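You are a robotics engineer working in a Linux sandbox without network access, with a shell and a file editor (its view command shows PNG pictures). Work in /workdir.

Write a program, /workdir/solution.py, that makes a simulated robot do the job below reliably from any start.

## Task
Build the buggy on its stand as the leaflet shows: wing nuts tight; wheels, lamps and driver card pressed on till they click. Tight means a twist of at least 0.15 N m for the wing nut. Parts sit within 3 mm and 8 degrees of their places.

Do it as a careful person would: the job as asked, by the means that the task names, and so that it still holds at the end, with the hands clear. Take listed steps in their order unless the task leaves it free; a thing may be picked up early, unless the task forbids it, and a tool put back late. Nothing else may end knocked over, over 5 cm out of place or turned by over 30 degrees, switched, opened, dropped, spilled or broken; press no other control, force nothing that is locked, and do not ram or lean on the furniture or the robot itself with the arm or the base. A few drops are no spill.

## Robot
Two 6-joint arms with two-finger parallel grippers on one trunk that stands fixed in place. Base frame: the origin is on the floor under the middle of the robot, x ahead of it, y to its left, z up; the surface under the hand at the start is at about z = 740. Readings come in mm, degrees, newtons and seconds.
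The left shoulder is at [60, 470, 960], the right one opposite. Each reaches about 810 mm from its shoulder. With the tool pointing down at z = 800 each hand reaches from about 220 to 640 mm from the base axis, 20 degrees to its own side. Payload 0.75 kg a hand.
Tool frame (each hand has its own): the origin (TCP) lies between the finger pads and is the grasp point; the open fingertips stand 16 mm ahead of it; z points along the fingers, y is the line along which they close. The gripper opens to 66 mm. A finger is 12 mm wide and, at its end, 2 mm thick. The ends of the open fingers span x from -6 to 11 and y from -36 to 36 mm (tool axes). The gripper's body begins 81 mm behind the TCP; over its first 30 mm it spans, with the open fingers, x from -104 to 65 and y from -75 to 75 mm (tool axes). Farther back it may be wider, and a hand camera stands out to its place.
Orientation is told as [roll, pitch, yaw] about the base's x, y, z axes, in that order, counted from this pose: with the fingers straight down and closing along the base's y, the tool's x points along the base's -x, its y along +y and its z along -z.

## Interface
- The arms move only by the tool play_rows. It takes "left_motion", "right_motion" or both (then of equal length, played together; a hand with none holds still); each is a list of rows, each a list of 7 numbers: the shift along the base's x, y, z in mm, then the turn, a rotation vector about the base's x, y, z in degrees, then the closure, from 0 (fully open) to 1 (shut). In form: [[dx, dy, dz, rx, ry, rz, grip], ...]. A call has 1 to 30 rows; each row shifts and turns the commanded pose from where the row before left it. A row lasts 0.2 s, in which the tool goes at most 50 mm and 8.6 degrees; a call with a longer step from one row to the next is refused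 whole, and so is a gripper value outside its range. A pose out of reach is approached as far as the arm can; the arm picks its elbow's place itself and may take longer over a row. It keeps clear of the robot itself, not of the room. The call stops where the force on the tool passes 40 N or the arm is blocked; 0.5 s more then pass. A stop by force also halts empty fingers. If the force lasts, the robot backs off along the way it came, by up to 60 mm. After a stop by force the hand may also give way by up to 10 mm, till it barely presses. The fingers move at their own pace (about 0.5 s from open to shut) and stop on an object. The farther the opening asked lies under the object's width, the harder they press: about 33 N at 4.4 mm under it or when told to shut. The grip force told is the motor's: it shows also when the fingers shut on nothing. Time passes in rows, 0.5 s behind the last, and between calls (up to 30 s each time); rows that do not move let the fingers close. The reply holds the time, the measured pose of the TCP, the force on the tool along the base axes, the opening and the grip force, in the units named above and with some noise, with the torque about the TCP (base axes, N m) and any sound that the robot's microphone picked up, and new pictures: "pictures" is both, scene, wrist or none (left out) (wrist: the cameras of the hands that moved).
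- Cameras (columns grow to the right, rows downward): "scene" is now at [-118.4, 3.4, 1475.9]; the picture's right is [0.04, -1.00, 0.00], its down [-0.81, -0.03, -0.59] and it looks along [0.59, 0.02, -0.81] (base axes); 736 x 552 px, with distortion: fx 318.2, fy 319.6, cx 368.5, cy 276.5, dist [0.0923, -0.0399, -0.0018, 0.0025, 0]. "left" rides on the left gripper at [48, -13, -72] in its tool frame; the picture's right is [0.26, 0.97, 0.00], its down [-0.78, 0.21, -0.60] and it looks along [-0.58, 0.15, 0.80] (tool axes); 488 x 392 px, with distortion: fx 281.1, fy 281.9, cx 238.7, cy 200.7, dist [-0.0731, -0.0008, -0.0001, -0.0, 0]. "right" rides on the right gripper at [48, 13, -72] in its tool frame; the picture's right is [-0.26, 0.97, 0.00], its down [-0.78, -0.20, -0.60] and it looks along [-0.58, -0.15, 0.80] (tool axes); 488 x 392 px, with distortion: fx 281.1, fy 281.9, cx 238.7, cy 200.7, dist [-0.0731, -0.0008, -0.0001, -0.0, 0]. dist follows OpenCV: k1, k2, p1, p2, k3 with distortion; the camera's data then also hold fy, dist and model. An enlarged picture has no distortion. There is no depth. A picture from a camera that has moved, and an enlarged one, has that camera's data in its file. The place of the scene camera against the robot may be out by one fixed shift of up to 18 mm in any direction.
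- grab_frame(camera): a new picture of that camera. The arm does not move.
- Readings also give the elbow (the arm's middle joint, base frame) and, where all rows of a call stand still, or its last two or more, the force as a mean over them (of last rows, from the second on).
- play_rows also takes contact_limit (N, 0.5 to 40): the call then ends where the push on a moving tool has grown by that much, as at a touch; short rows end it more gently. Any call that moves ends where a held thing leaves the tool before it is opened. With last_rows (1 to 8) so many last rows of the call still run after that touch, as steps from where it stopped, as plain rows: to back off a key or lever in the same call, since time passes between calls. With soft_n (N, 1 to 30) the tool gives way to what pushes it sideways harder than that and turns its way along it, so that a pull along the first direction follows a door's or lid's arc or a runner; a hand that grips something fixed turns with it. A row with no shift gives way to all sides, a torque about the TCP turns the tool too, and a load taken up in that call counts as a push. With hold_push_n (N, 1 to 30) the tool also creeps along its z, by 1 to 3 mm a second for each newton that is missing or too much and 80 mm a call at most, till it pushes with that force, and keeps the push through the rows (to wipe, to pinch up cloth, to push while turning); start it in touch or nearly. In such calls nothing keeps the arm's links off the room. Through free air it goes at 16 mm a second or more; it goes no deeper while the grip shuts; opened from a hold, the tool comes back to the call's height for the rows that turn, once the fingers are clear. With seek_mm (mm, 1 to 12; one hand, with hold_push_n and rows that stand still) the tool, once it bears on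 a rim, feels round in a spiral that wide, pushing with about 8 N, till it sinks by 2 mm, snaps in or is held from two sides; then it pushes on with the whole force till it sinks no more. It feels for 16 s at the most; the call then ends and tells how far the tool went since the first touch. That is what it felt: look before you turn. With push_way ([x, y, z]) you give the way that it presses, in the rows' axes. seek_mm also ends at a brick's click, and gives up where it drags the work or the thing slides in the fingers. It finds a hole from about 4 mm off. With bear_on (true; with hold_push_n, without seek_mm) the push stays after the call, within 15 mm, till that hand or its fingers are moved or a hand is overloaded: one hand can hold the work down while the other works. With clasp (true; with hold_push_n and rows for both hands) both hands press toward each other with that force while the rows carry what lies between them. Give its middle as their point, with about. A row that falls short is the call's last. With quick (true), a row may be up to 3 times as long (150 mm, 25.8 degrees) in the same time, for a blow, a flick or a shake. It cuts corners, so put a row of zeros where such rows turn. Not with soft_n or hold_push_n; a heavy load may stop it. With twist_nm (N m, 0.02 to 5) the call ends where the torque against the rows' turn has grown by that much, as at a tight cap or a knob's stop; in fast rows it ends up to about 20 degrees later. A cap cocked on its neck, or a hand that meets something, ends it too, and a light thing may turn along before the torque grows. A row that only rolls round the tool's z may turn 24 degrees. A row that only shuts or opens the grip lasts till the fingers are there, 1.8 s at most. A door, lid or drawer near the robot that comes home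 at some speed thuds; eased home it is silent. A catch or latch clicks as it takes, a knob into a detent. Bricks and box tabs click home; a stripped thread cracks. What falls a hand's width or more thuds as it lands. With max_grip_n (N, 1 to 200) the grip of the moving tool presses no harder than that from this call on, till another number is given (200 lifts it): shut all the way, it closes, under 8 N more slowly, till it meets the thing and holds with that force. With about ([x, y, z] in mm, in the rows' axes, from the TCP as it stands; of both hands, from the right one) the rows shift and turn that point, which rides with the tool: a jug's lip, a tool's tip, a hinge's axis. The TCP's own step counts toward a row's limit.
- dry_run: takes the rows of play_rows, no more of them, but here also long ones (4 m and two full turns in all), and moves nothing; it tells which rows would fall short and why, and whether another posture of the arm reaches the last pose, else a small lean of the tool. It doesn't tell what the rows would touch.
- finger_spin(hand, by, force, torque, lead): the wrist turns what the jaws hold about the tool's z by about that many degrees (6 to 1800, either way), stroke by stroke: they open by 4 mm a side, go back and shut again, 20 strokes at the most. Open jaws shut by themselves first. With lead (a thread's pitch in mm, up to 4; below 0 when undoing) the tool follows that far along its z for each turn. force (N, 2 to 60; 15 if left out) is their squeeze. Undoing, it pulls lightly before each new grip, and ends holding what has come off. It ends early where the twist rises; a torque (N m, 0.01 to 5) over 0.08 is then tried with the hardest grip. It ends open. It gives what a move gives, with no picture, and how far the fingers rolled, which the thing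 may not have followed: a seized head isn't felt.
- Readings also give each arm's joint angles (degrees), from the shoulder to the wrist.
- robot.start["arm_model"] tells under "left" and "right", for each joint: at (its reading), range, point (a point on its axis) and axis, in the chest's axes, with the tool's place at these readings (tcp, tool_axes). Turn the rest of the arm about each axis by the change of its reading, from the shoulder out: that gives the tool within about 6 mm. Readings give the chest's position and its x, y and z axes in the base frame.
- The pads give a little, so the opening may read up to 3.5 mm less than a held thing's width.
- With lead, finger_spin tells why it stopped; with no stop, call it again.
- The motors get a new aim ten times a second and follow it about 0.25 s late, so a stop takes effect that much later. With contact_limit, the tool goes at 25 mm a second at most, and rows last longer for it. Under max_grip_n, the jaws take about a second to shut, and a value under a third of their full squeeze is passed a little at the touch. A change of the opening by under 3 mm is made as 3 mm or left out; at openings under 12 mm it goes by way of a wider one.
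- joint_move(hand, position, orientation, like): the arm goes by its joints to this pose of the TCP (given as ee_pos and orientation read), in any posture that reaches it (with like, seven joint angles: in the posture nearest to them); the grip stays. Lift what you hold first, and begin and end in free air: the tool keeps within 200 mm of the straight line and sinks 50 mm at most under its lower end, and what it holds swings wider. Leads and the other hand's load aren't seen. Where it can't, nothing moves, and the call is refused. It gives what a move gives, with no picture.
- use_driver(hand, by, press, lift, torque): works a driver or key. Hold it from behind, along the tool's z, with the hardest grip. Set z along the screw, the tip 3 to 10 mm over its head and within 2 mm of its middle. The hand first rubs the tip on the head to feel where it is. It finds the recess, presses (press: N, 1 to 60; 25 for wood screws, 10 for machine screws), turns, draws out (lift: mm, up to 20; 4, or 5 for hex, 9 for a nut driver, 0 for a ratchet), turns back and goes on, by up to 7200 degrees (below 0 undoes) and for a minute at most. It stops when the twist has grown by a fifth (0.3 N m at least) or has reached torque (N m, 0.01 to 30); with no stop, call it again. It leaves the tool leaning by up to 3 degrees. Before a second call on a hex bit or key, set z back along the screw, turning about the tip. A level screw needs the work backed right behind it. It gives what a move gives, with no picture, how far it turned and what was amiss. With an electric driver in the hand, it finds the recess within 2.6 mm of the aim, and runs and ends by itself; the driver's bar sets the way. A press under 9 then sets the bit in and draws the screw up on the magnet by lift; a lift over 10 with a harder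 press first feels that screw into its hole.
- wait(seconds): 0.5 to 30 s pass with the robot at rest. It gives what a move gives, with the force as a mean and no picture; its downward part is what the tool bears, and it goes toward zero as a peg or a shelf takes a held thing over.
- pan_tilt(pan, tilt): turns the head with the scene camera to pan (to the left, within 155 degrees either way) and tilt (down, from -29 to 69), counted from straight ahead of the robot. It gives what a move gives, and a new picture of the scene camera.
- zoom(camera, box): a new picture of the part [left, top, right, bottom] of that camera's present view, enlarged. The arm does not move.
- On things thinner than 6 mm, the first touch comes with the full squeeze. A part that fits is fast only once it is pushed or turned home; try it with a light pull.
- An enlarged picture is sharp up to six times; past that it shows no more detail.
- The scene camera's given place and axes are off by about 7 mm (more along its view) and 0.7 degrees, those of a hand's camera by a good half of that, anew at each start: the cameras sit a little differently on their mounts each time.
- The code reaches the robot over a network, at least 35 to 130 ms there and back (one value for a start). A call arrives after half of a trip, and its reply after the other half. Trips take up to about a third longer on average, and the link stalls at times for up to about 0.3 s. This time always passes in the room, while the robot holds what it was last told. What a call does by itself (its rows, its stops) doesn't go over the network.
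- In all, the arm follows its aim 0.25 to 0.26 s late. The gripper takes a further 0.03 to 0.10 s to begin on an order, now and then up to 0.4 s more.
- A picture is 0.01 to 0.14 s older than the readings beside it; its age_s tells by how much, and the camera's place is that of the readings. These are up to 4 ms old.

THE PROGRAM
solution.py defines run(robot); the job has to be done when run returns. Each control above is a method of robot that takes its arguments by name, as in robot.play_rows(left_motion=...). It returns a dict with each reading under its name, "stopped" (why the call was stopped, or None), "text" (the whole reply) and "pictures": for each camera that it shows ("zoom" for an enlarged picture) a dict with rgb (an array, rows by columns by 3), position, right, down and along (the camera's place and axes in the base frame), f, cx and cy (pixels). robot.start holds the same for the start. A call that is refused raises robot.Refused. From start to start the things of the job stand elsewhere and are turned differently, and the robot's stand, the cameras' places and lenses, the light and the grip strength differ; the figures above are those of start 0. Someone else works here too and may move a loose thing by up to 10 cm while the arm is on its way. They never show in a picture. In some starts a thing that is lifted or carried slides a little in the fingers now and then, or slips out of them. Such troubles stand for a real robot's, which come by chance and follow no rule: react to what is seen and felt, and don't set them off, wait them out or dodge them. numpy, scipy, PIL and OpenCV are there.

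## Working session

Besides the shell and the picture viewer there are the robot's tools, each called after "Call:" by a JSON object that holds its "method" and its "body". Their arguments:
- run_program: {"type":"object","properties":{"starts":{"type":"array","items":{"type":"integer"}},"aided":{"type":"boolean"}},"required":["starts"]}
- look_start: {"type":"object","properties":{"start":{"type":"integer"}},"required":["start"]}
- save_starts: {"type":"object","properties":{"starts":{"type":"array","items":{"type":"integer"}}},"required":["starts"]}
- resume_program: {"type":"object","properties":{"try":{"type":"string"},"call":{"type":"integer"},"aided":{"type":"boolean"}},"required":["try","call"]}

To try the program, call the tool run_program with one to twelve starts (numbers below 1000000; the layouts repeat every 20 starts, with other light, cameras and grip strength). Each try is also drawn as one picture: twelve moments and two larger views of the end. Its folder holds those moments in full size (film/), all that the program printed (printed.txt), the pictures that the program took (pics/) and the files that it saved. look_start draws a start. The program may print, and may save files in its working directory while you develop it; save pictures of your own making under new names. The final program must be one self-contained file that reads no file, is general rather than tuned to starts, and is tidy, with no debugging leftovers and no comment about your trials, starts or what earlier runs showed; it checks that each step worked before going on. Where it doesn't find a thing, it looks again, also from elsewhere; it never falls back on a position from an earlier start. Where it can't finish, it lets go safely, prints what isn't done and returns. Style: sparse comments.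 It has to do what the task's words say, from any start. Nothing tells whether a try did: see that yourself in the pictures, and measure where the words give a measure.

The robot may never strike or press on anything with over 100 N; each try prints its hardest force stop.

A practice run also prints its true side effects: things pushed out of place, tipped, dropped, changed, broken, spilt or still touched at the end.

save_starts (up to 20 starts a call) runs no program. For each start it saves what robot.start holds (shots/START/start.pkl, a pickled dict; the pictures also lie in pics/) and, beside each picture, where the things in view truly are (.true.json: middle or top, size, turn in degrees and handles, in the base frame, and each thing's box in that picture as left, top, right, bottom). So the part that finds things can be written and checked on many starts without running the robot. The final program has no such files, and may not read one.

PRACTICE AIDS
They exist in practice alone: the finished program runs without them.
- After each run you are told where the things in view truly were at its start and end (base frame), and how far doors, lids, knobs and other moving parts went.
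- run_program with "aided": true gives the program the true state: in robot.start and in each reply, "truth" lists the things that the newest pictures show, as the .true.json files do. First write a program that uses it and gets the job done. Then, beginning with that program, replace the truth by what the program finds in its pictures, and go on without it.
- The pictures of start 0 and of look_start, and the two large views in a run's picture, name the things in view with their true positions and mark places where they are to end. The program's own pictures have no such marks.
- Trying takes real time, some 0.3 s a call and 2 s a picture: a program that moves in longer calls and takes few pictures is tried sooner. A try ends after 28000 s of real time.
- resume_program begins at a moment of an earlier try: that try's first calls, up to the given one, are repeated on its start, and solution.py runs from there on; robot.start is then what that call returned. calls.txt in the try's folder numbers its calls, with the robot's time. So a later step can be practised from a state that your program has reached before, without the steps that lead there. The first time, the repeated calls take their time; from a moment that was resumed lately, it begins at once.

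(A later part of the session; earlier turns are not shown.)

```bash
cd /workdir; cat src/75_cell.py src/80_skills.py
```

```text
# ---------------------------------------------------------------- the workplace

KINDS = [MOTOR, WHEEL, BAR, CARD, LAMP, MAST, BATTERY, BUMPER, NUT]


class Part:
    def __init__(self, kind, T):
        self.kind, self.T, self.seat = kind, T, None

    @property
    def centre(self):
        return apply(self.T, self.kind.shape.centre)


class Cell:
    """The robot, and what is known of the things before it."""

    def __init__(self, robot):
        self.robot, self.bearings, self.chassis, self.table = robot, None, ON_STAND, np.eye(4)
        self.parts, self.seats, self.clicks = [], make_seats(), 0
        self.failures, self.ghosts, self.landmark, self.rng = [], [], None, np.random.default_rng(0)
        self.arms = [Arm(self, 'left', 1), Arm(self, 'right', -1)]
        for arm in self.arms:
            arm.hear(robot.start)
            arm.calibrate(robot.start['pictures'][arm.name])

    def call(self, name, **args):
        try:
            reply = getattr(self.robot, name)(**args)
        except self.robot.Refused as refusal:
            dev.count(None)  #dev
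            raise Trouble(f'{name} was refused: {refusal}')
        dev.count(reply)  #dev
        self.clicks += any(word in str(reply.get('heard')) for word in ('snap', 'click'))
        if 'left_ee_pos' in reply:
            self.reply = reply  #dev
            for arm in self.arms:
                arm.hear(reply)
                if reply['stopped']:
                    # Any stop makes both arms aim at where they are.
                    arm.aim, arm.synced, arm.braced = arm.read, False, None
        return reply

    def other(self, arm):
        return self.arms[arm is self.arms[0]]

    def fixed(self):
        return [(BOARD, np.eye(4)), (CHASSIS, self.chassis)]

    def things(self, but=None):
        held = [but] + [arm.part for arm in self.arms]
        return self.fixed() + [(p.kind.shape, p.T) for p in self.parts if p not in held] + [(TABLE_TOP, self.table)]

    def obstacles(self, but=None):
        return self.things(but) + [(ROOM, self.table), (TRUNK, inv(self.bearings.board()))]

    def loose(self, kind):
        return [p for p in self.parts if p.kind is kind and not p.seat]

    def overview(self):
        """A sharp view of the whole board from the head, with both arms out of the way."""
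        for arm in self.arms:
            if not arm.parked:
                arm.park()
        for pan, tilt in ((3, 48), (-8, 42), (12, 54)):
            pic = self.call('pan_tilt', pan=pan, tilt=tilt)['pictures']['scene']
            whole = View(pic)
            board = mat_pose(whole)
            if board is not None:
                break
        else:
            raise Trouble('the mat is not to be seen')
        rows = (-225 + np.clip(self.table[0, 3], 0, 35), -9), (215 + max(self.table[0, 3] - 50, 0), 90)
        uv = whole.project(apply(board, [(x, y, z) for x, z in rows for y in (-560, 580)]))[0]
        lo, hi = np.maximum(uv.min(0), 0), np.minimum(uv.max(0), (whole.w, whole.h))
        size = vec(4 / 3, 1) * max(hi[1] - lo[1], (hi[0] - lo[0]) / 3.8)
        boxes = [np.r_[x, lo[1], x + size[0], min(lo[1] + size[1], whole.h)] for x in np.linspace(lo[0], hi[0] - size[0], 3)]
        view = mosaic([self.call('zoom', camera='scene', box=[int(n) for n in b])['pictures']['zoom'] for b in boxes])
        camera, view.T = view.T, inv(board) @ view.T
        for prior in (spread(6, (0.8, 0.8, 0.6)), spread(2, 0.3)):
            view.T = inv(track([view], self.fixed(), [], vec(0, 0, 0), prior, 900).M) @ view.T
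        self.notice(camera @ inv(view.T))
        return view

    def notice(self, board):
        """Takes in where the head sees the board, which may have slid since it last did."""
        if self.bearings is None:
            self.bearings = Bearings(board)
        elif norm(between(self.landmark[0], board) * (1, 1, 0, 0, 0, 4)) > 4:
            dev.note('BOARD SLID', between(self.landmark[0], board))  #dev
            self.bearings.shift(board @ inv(self.landmark[0]) @ self.landmark[1])
            behind = motion(between(np.eye(4), inv(board) @ self.landmark[0]) * (1, 1, 0, 0, 0, 1), vec(0, 0, 0))
            self.table = behind @ self.table
            for part in self.parts:
                if (abs(part.centre[:2]) > MAT).any():
                    part.T = behind @ part.T
        self.landmark = board, self.bearings.board()

    def slid(self, shift):
        self.landmark = self.landmark[0], self.bearings.board()
        self.notice(self.landmark[0] @ pose(shift))

    def lacking(self, kind):
        return sum(s.kind is kind and not s.part for s in self.seats) - len(self.loose(kind))

    def perched(self, part):
        """Whether a part is thought to lie on the chassis, where the head cannot tell it."""
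        over = (abs(apply(inv(self.chassis), part.centre)[:2]) < CHASSIS.hi[:2]).all()
        return over and all(norm(part.centre - p) > 12 for kind, p in self.ghosts if kind is part.kind)

    def survey(self):
        """Finds the loose parts anew."""
        view = self.overview()
        before, self.parts = self.parts, [p for p in self.parts if p.seat or self.perched(p)]
        finder = Finder(view, self.things(), vec(0, 0, 0), 750)
        for kind in KINDS:
            while self.lacking(kind):
                found = finder.find(kind, self.lacking(kind), [p for k, p in self.ghosts if k is kind])
                self.parts += [Part(kind, T) for T in found]
                if not found:
                    break
        # A part that the head does not see may still lie where a hand saw it.
        for part in before:
            others = [p.centre for p in self.parts] + [p for kind, p in self.ghosts if kind is part.kind]
            if self.lacking(part.kind) and not part.seat and all(norm(part.centre - p) > 12 for p in others):
                self.parts.append(part)
        dev.note('survey', [(n, round(s, 2)) for n, s in getattr(finder, 'last', [])], 'LACKING', [k.name for k in KINDS if self.lacking(k)])  #dev
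        dev.snap(view, self.things()[2:], self.fixed(), 'survey')  #dev

    def sweep(self):
        """Looks over the board with the hands' cameras for the parts that the head does not see."""
        for arm in self.arms[::-1]:
            for x, y in ((-150, 150), (-150, 390), (60, 440), (90, 220), (-20, 300), (120, 40)):
                point = vec(x, y * arm.side, 0) + self.rng.uniform(-25, 25, 3) * (1, 1, 0)
                T = self.vantage(arm, point, 250)[0] if any(map(self.lacking, KINDS)) else None
                if T is not None:
                    arm.travel(T)
                    view = arm.look()
                    finder = Finder(view, self.things() + arm.body(), point, 190)
                    for kind in filter(self.lacking, KINDS):
                        self.parts += [Part(kind, U) for U in finder.find(kind, self.lacking(kind), least=0.55)]
                    dev.note('sweep', point, [(n, round(s, 2)) for n, s in getattr(finder, 'last', [])])  #dev
                    dev.snap(view, self.things()[2:], self.fixed() + arm.body(), 'sweep')  #dev
        if any(map(self.lacking, KINDS)):
            self.ghosts = []

    def vantage(self, arm, point, far):
        """An easy tool pose from which the hand's camera sees a point at that distance, and its cost."""
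        towards = point - inv(arm.board)[:3] @ vec(60, 470 * arm.side, 960, 1)
        bearing, sight = math.atan2(towards[1], towards[0]) / RAD, unit(TIP + Z * 25 - arm.mount[:3, 3])
        found = []
        for yaw in (bearing, bearing - 45, bearing + 45):
            for lean in (0, 15, 30, 45, 60):
                for roll in (0, 45, -45, 90, -90, 160):
                    R = about_z(yaw) @ about_y(-lean) @ DOWN @ about_z(roll)
                    T = pose(point - R @ (arm.mount[:3, 3] + sight * far), R)
                    found.append((float(strain(arm, T)) + norm(between(arm.tool, T)[3:]) / 150, len(found), T))
        for cost, _, T in sorted(found):
            if np.isfinite(cost) and clearance(apply(T, hand_points(WIDE)), self.obstacles(), 0, 20) > 15:
                return T, cost
        return None, np.inf

    def orient(self, arm):
        """Lets an arm find its bearings by the chassis."""
        for far in (260, 200, 320):
            T = self.vantage(arm, apply(self.chassis, vec(-40, 0, 0)), far)[0]
            if T is not None:
                arm.travel(T)
                if arm.look().sure and arm.look().sure:
                    return
        raise Trouble(f'the {arm.name} hand does not see the chassis')
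# ---------------------------------------------------------------- taking and leaving parts

def follow_part(cell, arm, view, part, shift, turn, search=0):
    """Refines the pose of a part that lies free, and looks for it as far round as `search`. Returns whether it is seen."""
    kind, around = part.kind, cell.things(part)

    def refine(T, shift, turn, handicap):
        prior = leeway(kind, settle(kind, T, around)[1], shift, turn)
        fit = track([view], [(kind.shape, T)], around + arm.body(), apply(T, kind.shape.centre), prior, 300)
        dev.note('part', kind.name, between(part.T, fit.M @ T), fit.quality, fit.points, handicap)  #dev
        return (fit.quality - handicap) * (fit.points > 20 and fit.quality > 0.4), fit.M @ T

    fits = [refine(part.T, shift, turn, 0)]
    if search and fits[0][0] < 0.8:
        finder = Finder(view, around + arm.body(), part.centre, search)
        for T in finder.find(kind, 1):
            fits.append(refine(T, 1, 3, 0.03 if norm(T[:3, 3] - part.T[:3, 3]) < 25 and kind.turn(part.T, T) < 100 else 0.1))
    quality, T = max(fits, key=lambda f: f[0])
    dev.snap(view, [(kind.shape, T)], around + arm.body(), 'part')  #dev
    if quality:
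        part.T = T
    return quality > 0


def inspect(cell, arms, part):
    """Looks for a part from a little way off."""
    (T, _), arm = min(((cell.vantage(arm, part.centre, 220), arm) for arm in arms), key=lambda v: v[0][1])
    if T is not None:
        arm.travel(T)
        if follow_part(cell, arm, arm.look(), part, 3, 8, 150):
            return
    cell.ghosts.append((part.kind, part.centre))
    raise Trouble(f'the {part.kind.name} is not where it was')


def regain(cell, arm, part):
    """Finds a part that should lie before the hand."""
    if not follow_part(cell, arm, arm.look(), part, 3, 8, 120):
        inspect(cell, [arm], part)


def follow_load(cell, arm, view, doubt=0.7):
    """Refines the pose of the part in the hand, which may have slid since it was taken. Returns whether it is seen there."""
    kind, tool, fits = arm.part.kind, arm.tool, []
    tip = apply(tool, TIP)
    sight = unit(tip - view.T[:3, 3])
    for size, handicap in ((doubt, 0), (4, 0.07)):
        prior = spread((size, 0.3, size), vec(1, 3, 1) * size, tool[:3, :3])
        # A part's size in the picture tells its distance poorly.
        prior[:3] -= 0.5 * np.outer(sight, sight) @ prior[:3]
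        fit = track([view], [(kind.shape, tool @ inv(arm.taken))], cell.things() + arm.body()[:2], tip, prior, 300)
        grasp = arm.taken @ inv(tool) @ inv(fit.M) @ tool
        slid = norm(between(inv(arm.taken), inv(grasp), TIP) * (1, 1, 1, 0.3, 0.3, 0.3))
        dev.note('load', between(inv(arm.taken), inv(grasp), TIP), fit.quality, fit.points, slid)  #dev
        if fit.quality > 0.4 and fit.points > 20:
            fits.append((fit.quality - handicap, grasp, grasp if handicap else arm.taken))
            if fit.quality > 0.7 and slid < 2 * size:
                break
    if fits:
        arm.grasp, arm.taken = max(fits, key=lambda f: f[0])[1:]
    return bool(fits)


def follow_chassis(cell, arm, view):
    """The chassis has a little play on its stand. Returns its pose as this view shows it."""
    fitted = [p for p in cell.parts if p.seat]
    movers = [(CHASSIS, cell.chassis)] + [(p.kind.shape, p.T) for p in fitted if p.kind in (MOTOR, BAR)]
    around = [(shape, T) for shape, T in cell.things() if not any(T is U for _, U in movers)] + arm.body()
    fit = track([view], movers, around, ON_STAND[:3, 3], spread((0.5, 0.5, 0.25), (0.15, 0.15, 0.7)), 600)
    dev.note('chassis', between(ON_STAND, fit.M @ cell.chassis), fit.quality, fit.points)  #dev
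    if fit.quality < 0.3:
        return cell.chassis
    seen = fit.M @ cell.chassis
    play = vec(0.6, 0.6, 0, 0, 0, 1.8)
    kept = motion(np.clip(between(ON_STAND, seen), -play, play), ON_STAND[:3, 3]) @ ON_STAND
    for part in fitted:
        part.T = kept @ inv(cell.chassis) @ part.T
    cell.chassis = kept
    return seen


def goals_of(cell, seat):
    goal = shifted(cell.chassis @ seat.T, -seat.way * seat.drop)
    return [goal @ pose(R=R) for R in turns(Z, 15, 180 if seat.kind is NUT else 1)]


def make_plan(cell, part, seat, arm=None, near=None):
    """The first leg of a part's way to its seat or, with no seat, to a free spot on the mat."""
    def shun(arm, T, node):
        cost = sum(6 for a, U in cell.failures if a is arm and norm(between(T, U) * (1, 1, 1, 0.3, 0.3, 0.3)) < 8)
        return cost + (0 if near is None or node else min(1.5, norm(between(near, T)) / 15))

    arms, things = [arm, cell.other(arm)] if arm else cell.arms, cell.obstacles(part)
    ends = (goals_of(cell, seat), seat.way, seat.travel - seat.drop) if seat else (free_spots(part.kind, things),)
    for spare in (1.0, HELD):
        leg = Planner(part.kind, arms, things, arm and (arm.grasp, arm.width), shun, spare).plan(part.T, *ends)
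        if leg:
            return leg
    return None


def pick(cell, part, seat, leg):
    """Takes a part in the way that suits its seat. Returns the leg that it has begun."""
    for _ in range(5):
        if leg is None:
            break
        arm, take, grasp = leg.arm, leg.take, inv(part.T) @ leg.take.T
        dev.note('leg', part.kind.name, arm.name, leg.cost, leg.last, 'lean', angle(take.T[:3, 2], -Z), 'open', take.opening, take.back)  #dev
        arm.closure = 1 - take.opening / WIDE
        over = shifted(take.T, take.back * 28 + Z * 8)
        if norm(between(arm.tool, over)) > 12:
            arm.travel(over)
        regain(cell, arm, part)
        there, T = norm(between(arm.tool, over)) < 40, part.T @ grasp
        if norm(between(take.T, T)) < 8 and not there:
            # The part is there, but hidden from a hand that comes this way.
            cell.failures.append((arm, take.T))
        elif norm(between(take.T, T)) < 8:
            for spare in (1.0, HELD):
                leg.take = stance(arm, T, leg.width, [(part.kind.shape, part.T)], cell.obstacles(part), spare=spare)
                if leg.take and leg.take.cost < take.cost + 1.5:
                    pinch(cell, arm, part, leg)
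                    return leg
        leg = make_plan(cell, part, seat, near=take.T)
        if leg and leg.arm is arm and norm(between(take.T, leg.take.T)) < 14 and there:
            pinch(cell, arm, part, leg)
            return leg
    raise Trouble(f'there is no way to take the {part.kind.name}')


def pinch(cell, arm, part, leg):
    take, grasp = leg.take, inv(part.T) @ leg.take.T
    arm.closure = 1 - take.opening / WIDE
    arm.glide(shifted(take.T, take.back * 22), shifted(take.T, take.back * 9))
    if not follow_part(cell, arm, arm.look(), part, 1.2, 3):
        cell.failures.append((arm, take.T))
        raise Trouble(f'the {part.kind.name} is not where it was')
    T = part.T @ grasp
    arm.glide(shifted(T, take.back * 1.5), pace=4)
    placed = arm.settle(T, take.back) < 3.5
    dev.note('pinch off', between(T, arm.tool))  #dev
    off = apply(inv(T), apply(arm.tool, TIP)) - TIP
    if placed:
        arm.grip(0)
    dev.note('width', arm.opening, leg.width)  #dev
    if not leg.width - 4.5 < arm.opening < leg.width + 2.5:
        arm.grip(take.opening)
        arm.glide(shifted(arm.tool, take.back * 30))
        cell.failures.append((arm, take.T))
        raise Trouble(f'the {part.kind.name} was not caught')
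    arm.part, arm.width = part, leg.width
    arm.grasp = arm.taken = grasp @ pose(off * (1, 0, 1)) @ inv(leg.skew)
    arm.glide(shifted(arm.tool, Z * 30), pace=8)
    view = arm.look()
    follow_load(cell, arm, view, 1.3)
    arm.taken = arm.grasp
    dev.snap(view, arm.body()[2:], cell.things() + arm.body()[:2], 'held')  #dev


def let_go(arm, stance):
    arm.part = None
    arm.grip(stance.opening)
    arm.glide(shifted(arm.tool, stance.back * 8), shifted(arm.tool, stance.back * 30), pace=8)


def set_down(cell, arm, to, stance):
    part = arm.part
    arm.travel(shifted(to, Z * 22) @ arm.grasp)
    follow_load(cell, arm, arm.look())
    arm.glide(shifted(to, Z * 6) @ arm.grasp, shifted(to, Z * -0.5) @ arm.grasp, pace=5)
    part.T = settle(part.kind, arm.load, cell.things(part))[0]
    let_go(arm, stance)
    regain(cell, arm, part)


def put_aside(cell, arm):
    """Lays the part in the hand on a free spot, or else back where it was taken."""
    part, things = arm.part, cell.obstacles(arm.part)
    leg = Planner(part.kind, [arm], things, (arm.grasp, arm.width)).plan(part.T, free_spots(part.kind, things))
    if leg:
        return set_down(cell, arm, leg.to, leg.leave)
    return set_down(cell, arm, part.T, Stance(None, min(arm.width + 10, WIDE), Z, 0))
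```

```bash
cd /workdir; cat src/81_fit.py src/83_board.py src/90_main.py
```

```text
# ---------------------------------------------------------------- fitting parts

# A part that seems to stand out of its seat by less than this is home.
HOME = 2.8


class Thumb:
    """A free hand's fingertips, to push along `way` on the handiest of some points."""
    POSTURES = np.array([about_z(yaw) @ about_y(-lean) @ DOWN @ about_z(roll) for lean in (0, 12, 25, 38, 50, 62)
                         for yaw in range(0, 360 if lean else 1, 15) for roll in range(0, 360, 30)])

    def __init__(self, cell, arms, points, way, opening=0.0, clear=4.0):
        self.way, self.opening, R = way, opening, self.POSTURES
        corners = vec(*[(x, s * (opening / 2 + 1.5), 0) for x in (-5, 5) for s in BOTH])
        past = (way @ R @ corners.T).max(1)
        T, found = np.tile(np.eye(4), (len(R), 1, 1)), []
        for rank, point in enumerate(points):
            T[:, :3, :3], T[:, :3, 3] = R, point - R @ TIP - np.outer(past, way)
            for arm in arms:
                cost = strain(arm, T) + 1.5 * (1 - R[:, :, 2] @ way) + 0.3 * past + 0.1 * rank
                found += [(cost[i], arm, T[i].copy()) for i in np.argsort(cost)[:3000 // len(points)] if np.isfinite(cost[i])]
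        best, things, hand = (np.inf,), cell.obstacles(), hand_points(opening)
        for cost, arm, T in sorted(found, key=lambda f: f[0]):
            if cost > best[0]:
                break
            other, P = cell.other(arm), apply(shifted(T, -way * clear), hand)
            short = clear - clearance(P, things, HAND_SLACK, clear)
            busy = other.part or other.braced is not None
            if short < 3 and not (busy and clearance(P, other.body() + [(PALM, other.tool)], 0, 30) < 30):
                best = min(best, (cost + 0.35 * short ** 1.5, arm, T), key=lambda b: b[0])
        if len(best) == 1:
            raise Trouble('no fingertip gets to where it has to press')
        self.arm, self.T = best[1:]
        dev.note('thumb', self.arm.name, best[0], apply(self.T, TIP), 'lean', angle(self.T[:3, 2], -Z))  #dev

    def come(self):
        arm, way, T = self.arm, self.way, self.T
        arm.closure = 1 - self.opening / WIDE
        arm.travel(shifted(T, Z * 16 - way * 14))
        arm.look()
        arm.glide(shifted(T, -way * 14), shifted(T, -way * 7), pace=6)
        arm.look()
        arm.glide(shifted(T, -way * 3), pace=4)
        arm.settle(shifted(T, -way * 2), -way)
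        arm.creep(way * 3.5)
        dev.note('thumb off', between(T, arm.tool, apply(T, TIP)))  #dev

    def push(self, force):
        return self.arm.push(force, apply(self.T, TIP))

    def leave(self):
        self.arm.relax()
        self.arm.glide(shifted(self.T, -self.way * 12), shifted(self.T, Z * 18 - self.way * 16), pace=8)


def press(cell, arm, way, at, room, most):
    """Pushes ever harder till something clicks or the hand has gone on by `room`."""
    clicks, start, helper, aim = cell.clicks, apply(arm.tool, TIP), None, way
    arm.push(way * 3, at)
    if abs(way[2]) < 0.5:
        # The board lies loose, so the other hand has to hold it against a level push.
        other, aim = cell.other(arm), way - Z / 8
        edge = TABLE_TOP.lo[0] + cell.table[0, 3]
        spots = [vec(max(at[0] + x, edge), y * other.side, 0) for x in (0, -25, 25, -50, -75) for y in (215, 180, 250, 290)]
        helper = Thumb(cell, [other], spots, -Z, clear=9)
        helper.come()
    for force in range(6, most + 1, 3):
        stopped = helper and helper.push(-Z * 22 - way * min(force - 6, 16) / 2)
        stopped = stopped or cell.clicks > clicks or arm.push(aim * force, at)
        dev.note('push', force, 'gone', apply(arm.tool, TIP) - start, 'F', arm.force, *([helper.arm.force, apply(helper.arm.tool, TIP) - apply(helper.T, TIP)] if helper else []))  #dev
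        if stopped or cell.clicks > clicks or (apply(arm.tool, TIP) - start) @ way > room:
            break
    arm.relax()
    if helper:
        helper.leave()


def nearest_goal(kind, goal, T):
    """The pose nearest to T in which a part is at its goal."""
    best = max(goal @ kind.twins, key=lambda U: np.trace(U[:3, :3].T @ T[:3, :3]))
    if kind.axis is not None or kind is NUT:
        axis = best[:3, :3] @ (Z if kind is NUT else kind.axis)
        best = motion(np.r_[0, 0, 0, axis * (between(best, T)[3:] @ axis)], best[:3, 3]) @ best
    return best


class Fitting:
    """Brings the part in an arm's hand into its seat. Heights count from where it enters, against the seat's way."""

    def __init__(self, cell, arm, seat, leg):
        self.cell, self.arm, self.seat, self.way = cell, arm, seat, seat.way
        self.goal, self.leave, self.planned = shifted(leg.to, seat.way * seat.drop), leg.leave, arm.grasp
        self.end, self.unseen, self.entered = seat.drop - seat.travel, 0, False
        inward = self.goal[:3, :3].T @ self.way
        self.keys = seat.kind.keys + inward * (seat.kind.shape.points @ inward).max()

    def at(self, height, aside=0.0):
        return shifted(self.goal, aside - self.way * (self.seat.travel + height)) @ self.arm.grasp

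    @property
    def offsets(self):
        return apply(self.arm.load, self.keys) - apply(self.goal, self.keys) + self.way * self.seat.travel

    @property
    def height(self):
        return float(-self.offsets.mean(0) @ self.way)

    def state(self, tag):  #dev
        off = self.offsets  #dev
        dev.note('  ', tag, 'aside', (off - np.outer(off @ self.way, self.way)).mean(0), 'h', -off @ self.way, 'turn', between(self.goal, self.arm.load)[3:], 'F', self.arm.force)  #dev

    def measure(self):
        cell, arm, kind = self.cell, self.arm, self.seat.kind
        view = arm.look()
        self.unseen = 0 if follow_load(cell, arm, view) else self.unseen + 1
        chassis = follow_chassis(cell, arm, view)
        self.goal = nearest_goal(kind, chassis @ self.seat.T, arm.load)
        dev.snap(view, arm.body()[2:] + [(CHASSIS, chassis)], [t for t in cell.things() if t[0] is not CHASSIS] + arm.body()[:2], 'ins')  #dev
        self.state('seen')  #dev

    def check_grasp(self):
        """A part that has slid in the fingers may no longer reach its seat."""
        arm = self.arm
        if self.unseen > 2:
            raise Trouble(f'the {self.seat.name} is not seen in the fingers')
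        if norm(between(self.planned, arm.grasp, apply(arm.grasp, TIP)) * (1, 1, 1, 0.3, 0.3, 0.3)) > 3:
            T, self.planned = self.at(self.end), arm.grasp
            leave = stance(arm, T, arm.width, arm.body(T)[2:], self.cell.obstacles(), self.way, 3 - self.end, HELD)
            if leave is None:
                raise Trouble(f'the {self.seat.name} has slid in the fingers')
            self.leave = leave

    def come(self):
        self.arm.travel(shifted(self.at(8), Z * 14))
        self.measure()

    def enter(self, depth=1.2):
        """Tries lightly, again and again, till the part has gone in by `depth`."""
        arm, way = self.arm, self.way
        for attempt in range(20):
            self.check_grasp()
            slant = arm.slant(self.goal[:3, 3], way, BOTH[attempt // 6 % 2])
            aside = np.cross(way, self.cell.rng.normal(size=3)) * min(0.9, 0.07 * attempt)
            lift = [shifted(arm.tool, -way * 5)] if self.height < 3 else []
            arm.glide(*lift, self.at(0, aside - slant * 8), self.at(0, aside - slant * 4.5), pace=5)
            self.state('glide')  #dev
            if attempt % 3 == 0:
                self.measure()
            for _ in range(3):
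                if self.height > 2.2:
                    arm.creep(arm.onward(aside - slant * max(1.4, self.height - 4) - self.offsets.mean(0), slant))
                    self.state('creep')  #dev
            step = arm.onward(aside - self.offsets.mean(0), slant)
            miss = self.offsets + step - aside
            if self.height > -depth and np.linalg.norm(np.cross(miss, way), axis=1).max() > self.seat.room + 0.6:
                continue
            arm.creep(step + way * (depth + 2))
            self.state('stroke')  #dev
            if self.height < -depth:
                self.measure()
                if self.height < -depth and self.lower():
                    dev.note('ENTERED', self.seat.name, attempt)  #dev
                    self.entered = True
                    return
        self.cell.failures.append((arm, self.at(self.end)))
        raise Trouble(f'the {self.seat.name} does not go in')

    def lower(self):
        """Slides the part on as far as it goes freely. If it jams, draws it out again."""
        for beyond in (1.5, 3, 4):
            self.arm.glide(self.at(self.end - beyond), pace=4)
            self.measure()
            if self.height < self.end + (4 if self.seat.click else 1.5):
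                return True
        self.arm.glide(self.at(3), pace=4)
        return False


def insert(cell, arm, seat, leg):
    part, fitting, clicks = arm.part, Fitting(cell, arm, seat, leg), cell.clicks
    fitting.come()
    try:
        fitting.enter()
        dev.checkpoint(cell, 'entered', fitting=fitting, arm=arm)  #dev
        if seat.click and cell.clicks == clicks:
            press(cell, arm, seat.way, arm.load[:3, 3], fitting.height - fitting.end + 4.5, 27)
    except Trouble as trouble:
        # A part that has gone in, or has left the fingers here, is looked for in its seat.
        dev.note('trouble in insert', trouble)  #dev
        arm.relax()
        if arm.part and not fitting.entered:
            arm.glide(fitting.at(8), pace=4)
            raise
    part.T = nearest_goal(seat.kind, cell.chassis @ seat.T, arm.load)
    part.seat, seat.part, seat.fast = seat, part, seat.click and cell.clicks > clicks
    let_go(arm, fitting.leave)


def standing_out(cell, arm, seat):
    """Looks at a part in its seat. Returns how well it is seen, and by how much it stands out."""
    part, way, view, found = seat.part, seat.way, arm.look(), []
    goal = nearest_goal(seat.kind, follow_chassis(cell, arm, view) @ seat.T, part.T)
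    for height in np.arange(0, seat.travel + 3, 4):
        T = shifted(goal, -way * height)
        fit = track([view], [(seat.kind.shape, T)], cell.things(part) + arm.body(), T[:3, 3], spread(0.8 + abs(way), 1.5), 300)
        off = apply(fit.M @ T, seat.kind.outline) - apply(goal, seat.kind.outline)
        out = float((-off @ way).mean() + (-off @ way).max()) / 2
        dev.note('PLACED', seat.name, between(goal, fit.M @ T), 'out', out, fit.quality, fit.points)  #dev
        if fit.quality > 0.38 and fit.points > 20 and norm(np.cross(off.mean(0), way)) < 2.5 and out > -3.5:
            found.append((fit.quality - 0.06 * (height > 0), out))
            if fit.quality > 0.6:
                break
    dev.snap(view, [(seat.kind.shape, shifted(goal, -way * max(found, default=(0, 0))[1]))], cell.things(part) + arm.body(), 'placed')  #dev
    return max(found, default=(0, 0))


def examine(cell, arm, seat):
    """By how much a part stands out of its seat, seen from where the hand is and if need be from elsewhere."""
    part, home = seat.part, seat.travel if seat.kind is NUT else HOME
    seen = [standing_out(cell, arm, seat)]
    for arm in (arm, cell.other(arm)):
        if not any(quality > 0.48 and out < home for quality, out in seen):
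            T = cell.vantage(arm, part.centre, 170)[0]
            if T is not None:
                arm.travel(T)
                seen.append(standing_out(cell, arm, seat))
    quality, out = max(seen, key=lambda s: s[0] - 0.1 * (s[1] > home))
    if not quality or out > max(home, seat.travel - 2):
        part.T, part.seat, seat.part, seat.fast = shifted(part.T, -seat.way * out), None, None, False
        raise Trouble(f'the {seat.name} is not in its seat')
    return out


def press_home(cell, seat, out):
    """Presses on a part that stands out of its seat or has not clicked. Returns the arm that did."""
    kind, way, part, clicks = seat.kind, seat.way, seat.part, cell.clicks
    goal, part.T = part.T, shifted(part.T, -way * max(out, 0))
    centre = apply(part.T, kind.keys.mean(0))
    spot = centre + way * (((apply(part.T, kind.shape.points) - centre) @ way).min() if kind is not MAST else 0)
    try:
        thumb = Thumb(cell, cell.arms, [spot + Z * -0.7 * (kind is LAMP)], way, 5.0 * (kind is LAMP))
        thumb.come()
    finally:
        part.T = goal
    press(cell, thumb.arm, way, spot, out + 8, 30 if seat.click else 9)
    thumb.leave()
    seat.fast = seat.fast or seat.click and cell.clicks > clicks
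    return thumb.arm
# ---------------------------------------------------------------- the board

def handhold(cell, shift):
    """The arm and the stance with which to pinch the post in front of the stand, and carry it by that shift."""
    things, found = cell.obstacles(), []
    for arm in cell.arms:
        for lean in range(22, 62, 4):
            for roll in (0, 180):
                R = about_y(-lean) @ DOWN @ about_z(roll)
                T = pose(vec(-86.2 - 5 * math.cos(lean * RAD), 0, 9) - R @ TIP, R)
                hold, end, hand = stance(arm, T, 40, [], things, spare=HELD), shifted(T, shift), hand_points(56)
                if hold and all(clearance(apply(U, hand), things[-1:], 0, 20) > 12 for U in (end, shifted(T, -X * 20))):
                    hold.back = unit(Z * 0.7 - X)
                    cost = hold.cost + float(strain(arm, T, HELD) + strain(arm, end, HELD)) + ((lean - 40) / 15) ** 2
                    found += [(cost, arm, hold)] * bool(np.isfinite(cost))
    if not found:
        raise Trouble('there is no way to take hold of the stand')
    return min(found, key=lambda f: f[0])[1:]


def slide(cell, shift):
    """Slides the board over the table."""
    arm, hold = handhold(cell, shift)
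    dev.note('slide', shift, arm.name, hold.room, 'lean', angle(hold.T[:3, 2], -Z), hold.opening, hold.back)  #dev
    arm.closure = 1 - hold.opening / WIDE
    arm.travel(shifted(hold.T, hold.back * 28 + Z * 8))
    arm.look()
    arm.glide(shifted(hold.T, hold.back * 22), shifted(hold.T, hold.back * 9))
    arm.look()
    arm.glide(shifted(hold.T, hold.back * 1.5), pace=4)
    if arm.settle(hold.T, hold.back) < 4:
        arm.grip(0)
    start = arm.tool
    dev.note('hold off', between(hold.T, start), 'w', arm.opening)  #dev
    if 35 < arm.opening < 43:
        arm.glide(shifted(start, shift * 0.03), shifted(start, shift), pace=4, free=False)
        for _ in range(4):
            short = (shift - (arm.tool - start)[:3, 3]) * (1, 1, 0)
            dev.note('slid', between(start, arm.tool), 'w', arm.opening, 'F', arm.force)  #dev
            if norm(short) < 7 or not 35 < arm.opening < 43 or arm.creep(*np.outer(np.arange(1, 7) / 6, short), free=False):
                break
        arm.send([forward(arm.side, arm.q + arm.play.lead(arm.q))[0]], free=False)
    held, gone = 35 < arm.opening < 43, (arm.tool - start)[:3, 3] * (1, 1, 0)
    let_go(arm, hold)
    cell.slid(gone * held)
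    if not held:
        raise Trouble('the stand was not held')


def wanted_shift(cell):
    """How the board has to slide for both arms to work at the rear of the chassis."""
    x, y = apply(cell.arms[0].board @ ON_STAND, (55, 0, 0))[:2]
    aside = np.clip(np.clip(y, -110, 110) - y, -22 + cell.table[1, 3], 22 + cell.table[1, 3])
    off = min(abs(y + aside), 130)
    easy = 60 + min(math.sqrt(712 ** 2 - (470 + off) ** 2), math.sqrt(625 ** 2 - (470 - off) ** 2))
    return vec(np.clip(max(easy, 472) - x, cell.table[0, 3] - 140, 0), aside, 0)


def in_the_way(part):
    """Whether the board would push a part along, or might shed it, as it is drawn near."""
    x, y = part.centre[:2]
    points = apply(part.T, part.kind.shape.points)
    beside = abs(y) > MAT[1] and abs(points[:, 1]).min() < MAT[1] + 10 and x < 100
    ahead = x < 14 - MAT[0] or x < 0 and points[:, 2].min() < -2
    return not part.seat and (beside or ahead and abs(points[:, 1]).min() < MAT[1] + 10)


def draw_near(cell):
    """Draws the board toward the robot where the chassis is out of easy reach."""
    for _ in range(3):
        shift = wanted_shift(cell)
        if norm(shift) < 32:
            return
        for part in filter(in_the_way, cell.parts):
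            leg = make_plan(cell, part, None)
            if leg or part.centre[0] < -MAT[0]:
                put_aside(cell, pick(cell, part, None, leg).arm)
        slide(cell, shift)
        cell.survey()
        for arm in cell.arms:
            cell.orient(arm)
        cell.sweep()


def put_back(cell):
    """Slides the board back to near where it lay."""
    for _ in range(3):
        shift = cell.table[:3, 3]
        if norm(shift) < 32:
            return
        slide(cell, shift - unit(shift) * 8)
        cell.overview()
# ---------------------------------------------------------------- the job

def choose(cell, seat):
    """The part to fetch for a seat, and the first leg of its way."""
    if not cell.loose(seat.kind):
        cell.sweep()
    goal = (cell.chassis @ seat.T)[:3, 3]
    for closely in (False, True):
        for part in sorted(cell.loose(seat.kind), key=lambda p: norm(p.centre - goal)):
            if closely:
                inspect(cell, cell.arms, part)
            leg = make_plan(cell, part, seat)
            if leg:
                return part, leg
    raise Trouble(f'no {seat.kind.name} is to be had')


def mount(cell, seat):
    """Brings a part into a seat. Returns the arm that did."""
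    part, leg = choose(cell, seat)
    for _ in range(5):
        begun = pick(cell, part, seat, leg)
        arm, leg = begun.arm, make_plan(cell, part, seat, begun.arm)
        if leg and leg.last:
            insert(cell, arm, seat, leg)
            return arm
        if begun.last or not leg:
            cell.failures.append((arm, begun.leave.T))
        if leg:
            set_down(cell, arm, leg.to, leg.leave)
        else:
            put_aside(cell, arm)
        leg = make_plan(cell, part, seat)
    raise Trouble(f'the {part.kind.name} cannot be held as its seat demands')


def fasten(cell, arm, seat):
    """Sees that the part in a seat is all the way home, and clicked or tight."""
    for _ in range(3):
        out = examine(cell, arm, seat)
        if seat.kind is NUT:
            seat.part.T = shifted(nearest_goal(NUT, cell.chassis @ seat.T, seat.part.T), Z * out)
            return Spanner(cell, seat).tighten()
        if seat.fast if seat.click else out < HOME:
            return
        arm = press_home(cell, seat, out)
    raise Trouble(f'the {seat.name} does not go home')


def clear_hands(cell):
    for arm in cell.arms:
        arm.rise()
    for arm in cell.arms:
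        if arm.part:
            put_aside(cell, arm)


def persist(cell, step, tries):
    """Does a step; after any trouble clears the hands, looks at the board anew and tries again."""
    for attempt in range(tries):
        try:
            if attempt:
                clear_hands(cell)
                cell.survey()
            step()
            return True
        except (Trouble, ValueError) as trouble:
            print('trouble:', trouble)
            dev.note('TROUBLE', trouble)  #dev
    return False


def begin(cell):
    if not cell.parts:
        cell.survey()
    for arm in cell.arms[::-1]:
        cell.orient(arm)
    cell.sweep()
    dev.checkpoint(cell, 'start')  #dev
    if any(map(cell.lacking, KINDS)):
        raise Trouble('not all parts are found')


def fill(cell, seat):
    arm = cell.arms[0] if seat.part else mount(cell, seat)
    dev.checkpoint(cell, 'in ' + seat.name)  #dev
    fasten(cell, arm, seat)


def withdraw(cell):
    clear_hands(cell)
    put_back(cell)
    for arm in cell.arms:
        arm.park()


def run(robot):
    if dev.run(robot, globals()): return  #dev
    cell = Cell(robot)
    todo = list(cell.seats)
    persist(cell, lambda: begin(cell), 3)
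    if cell.bearings:
        persist(cell, lambda: draw_near(cell), 5)
        while todo and persist(cell, lambda: fill(cell, todo[0]), 8):
            todo.pop(0)
        persist(cell, lambda: withdraw(cell), 3)
    print('not done: ' + ', '.join(seat.name for seat in todo) if todo else 'the buggy is built')
```

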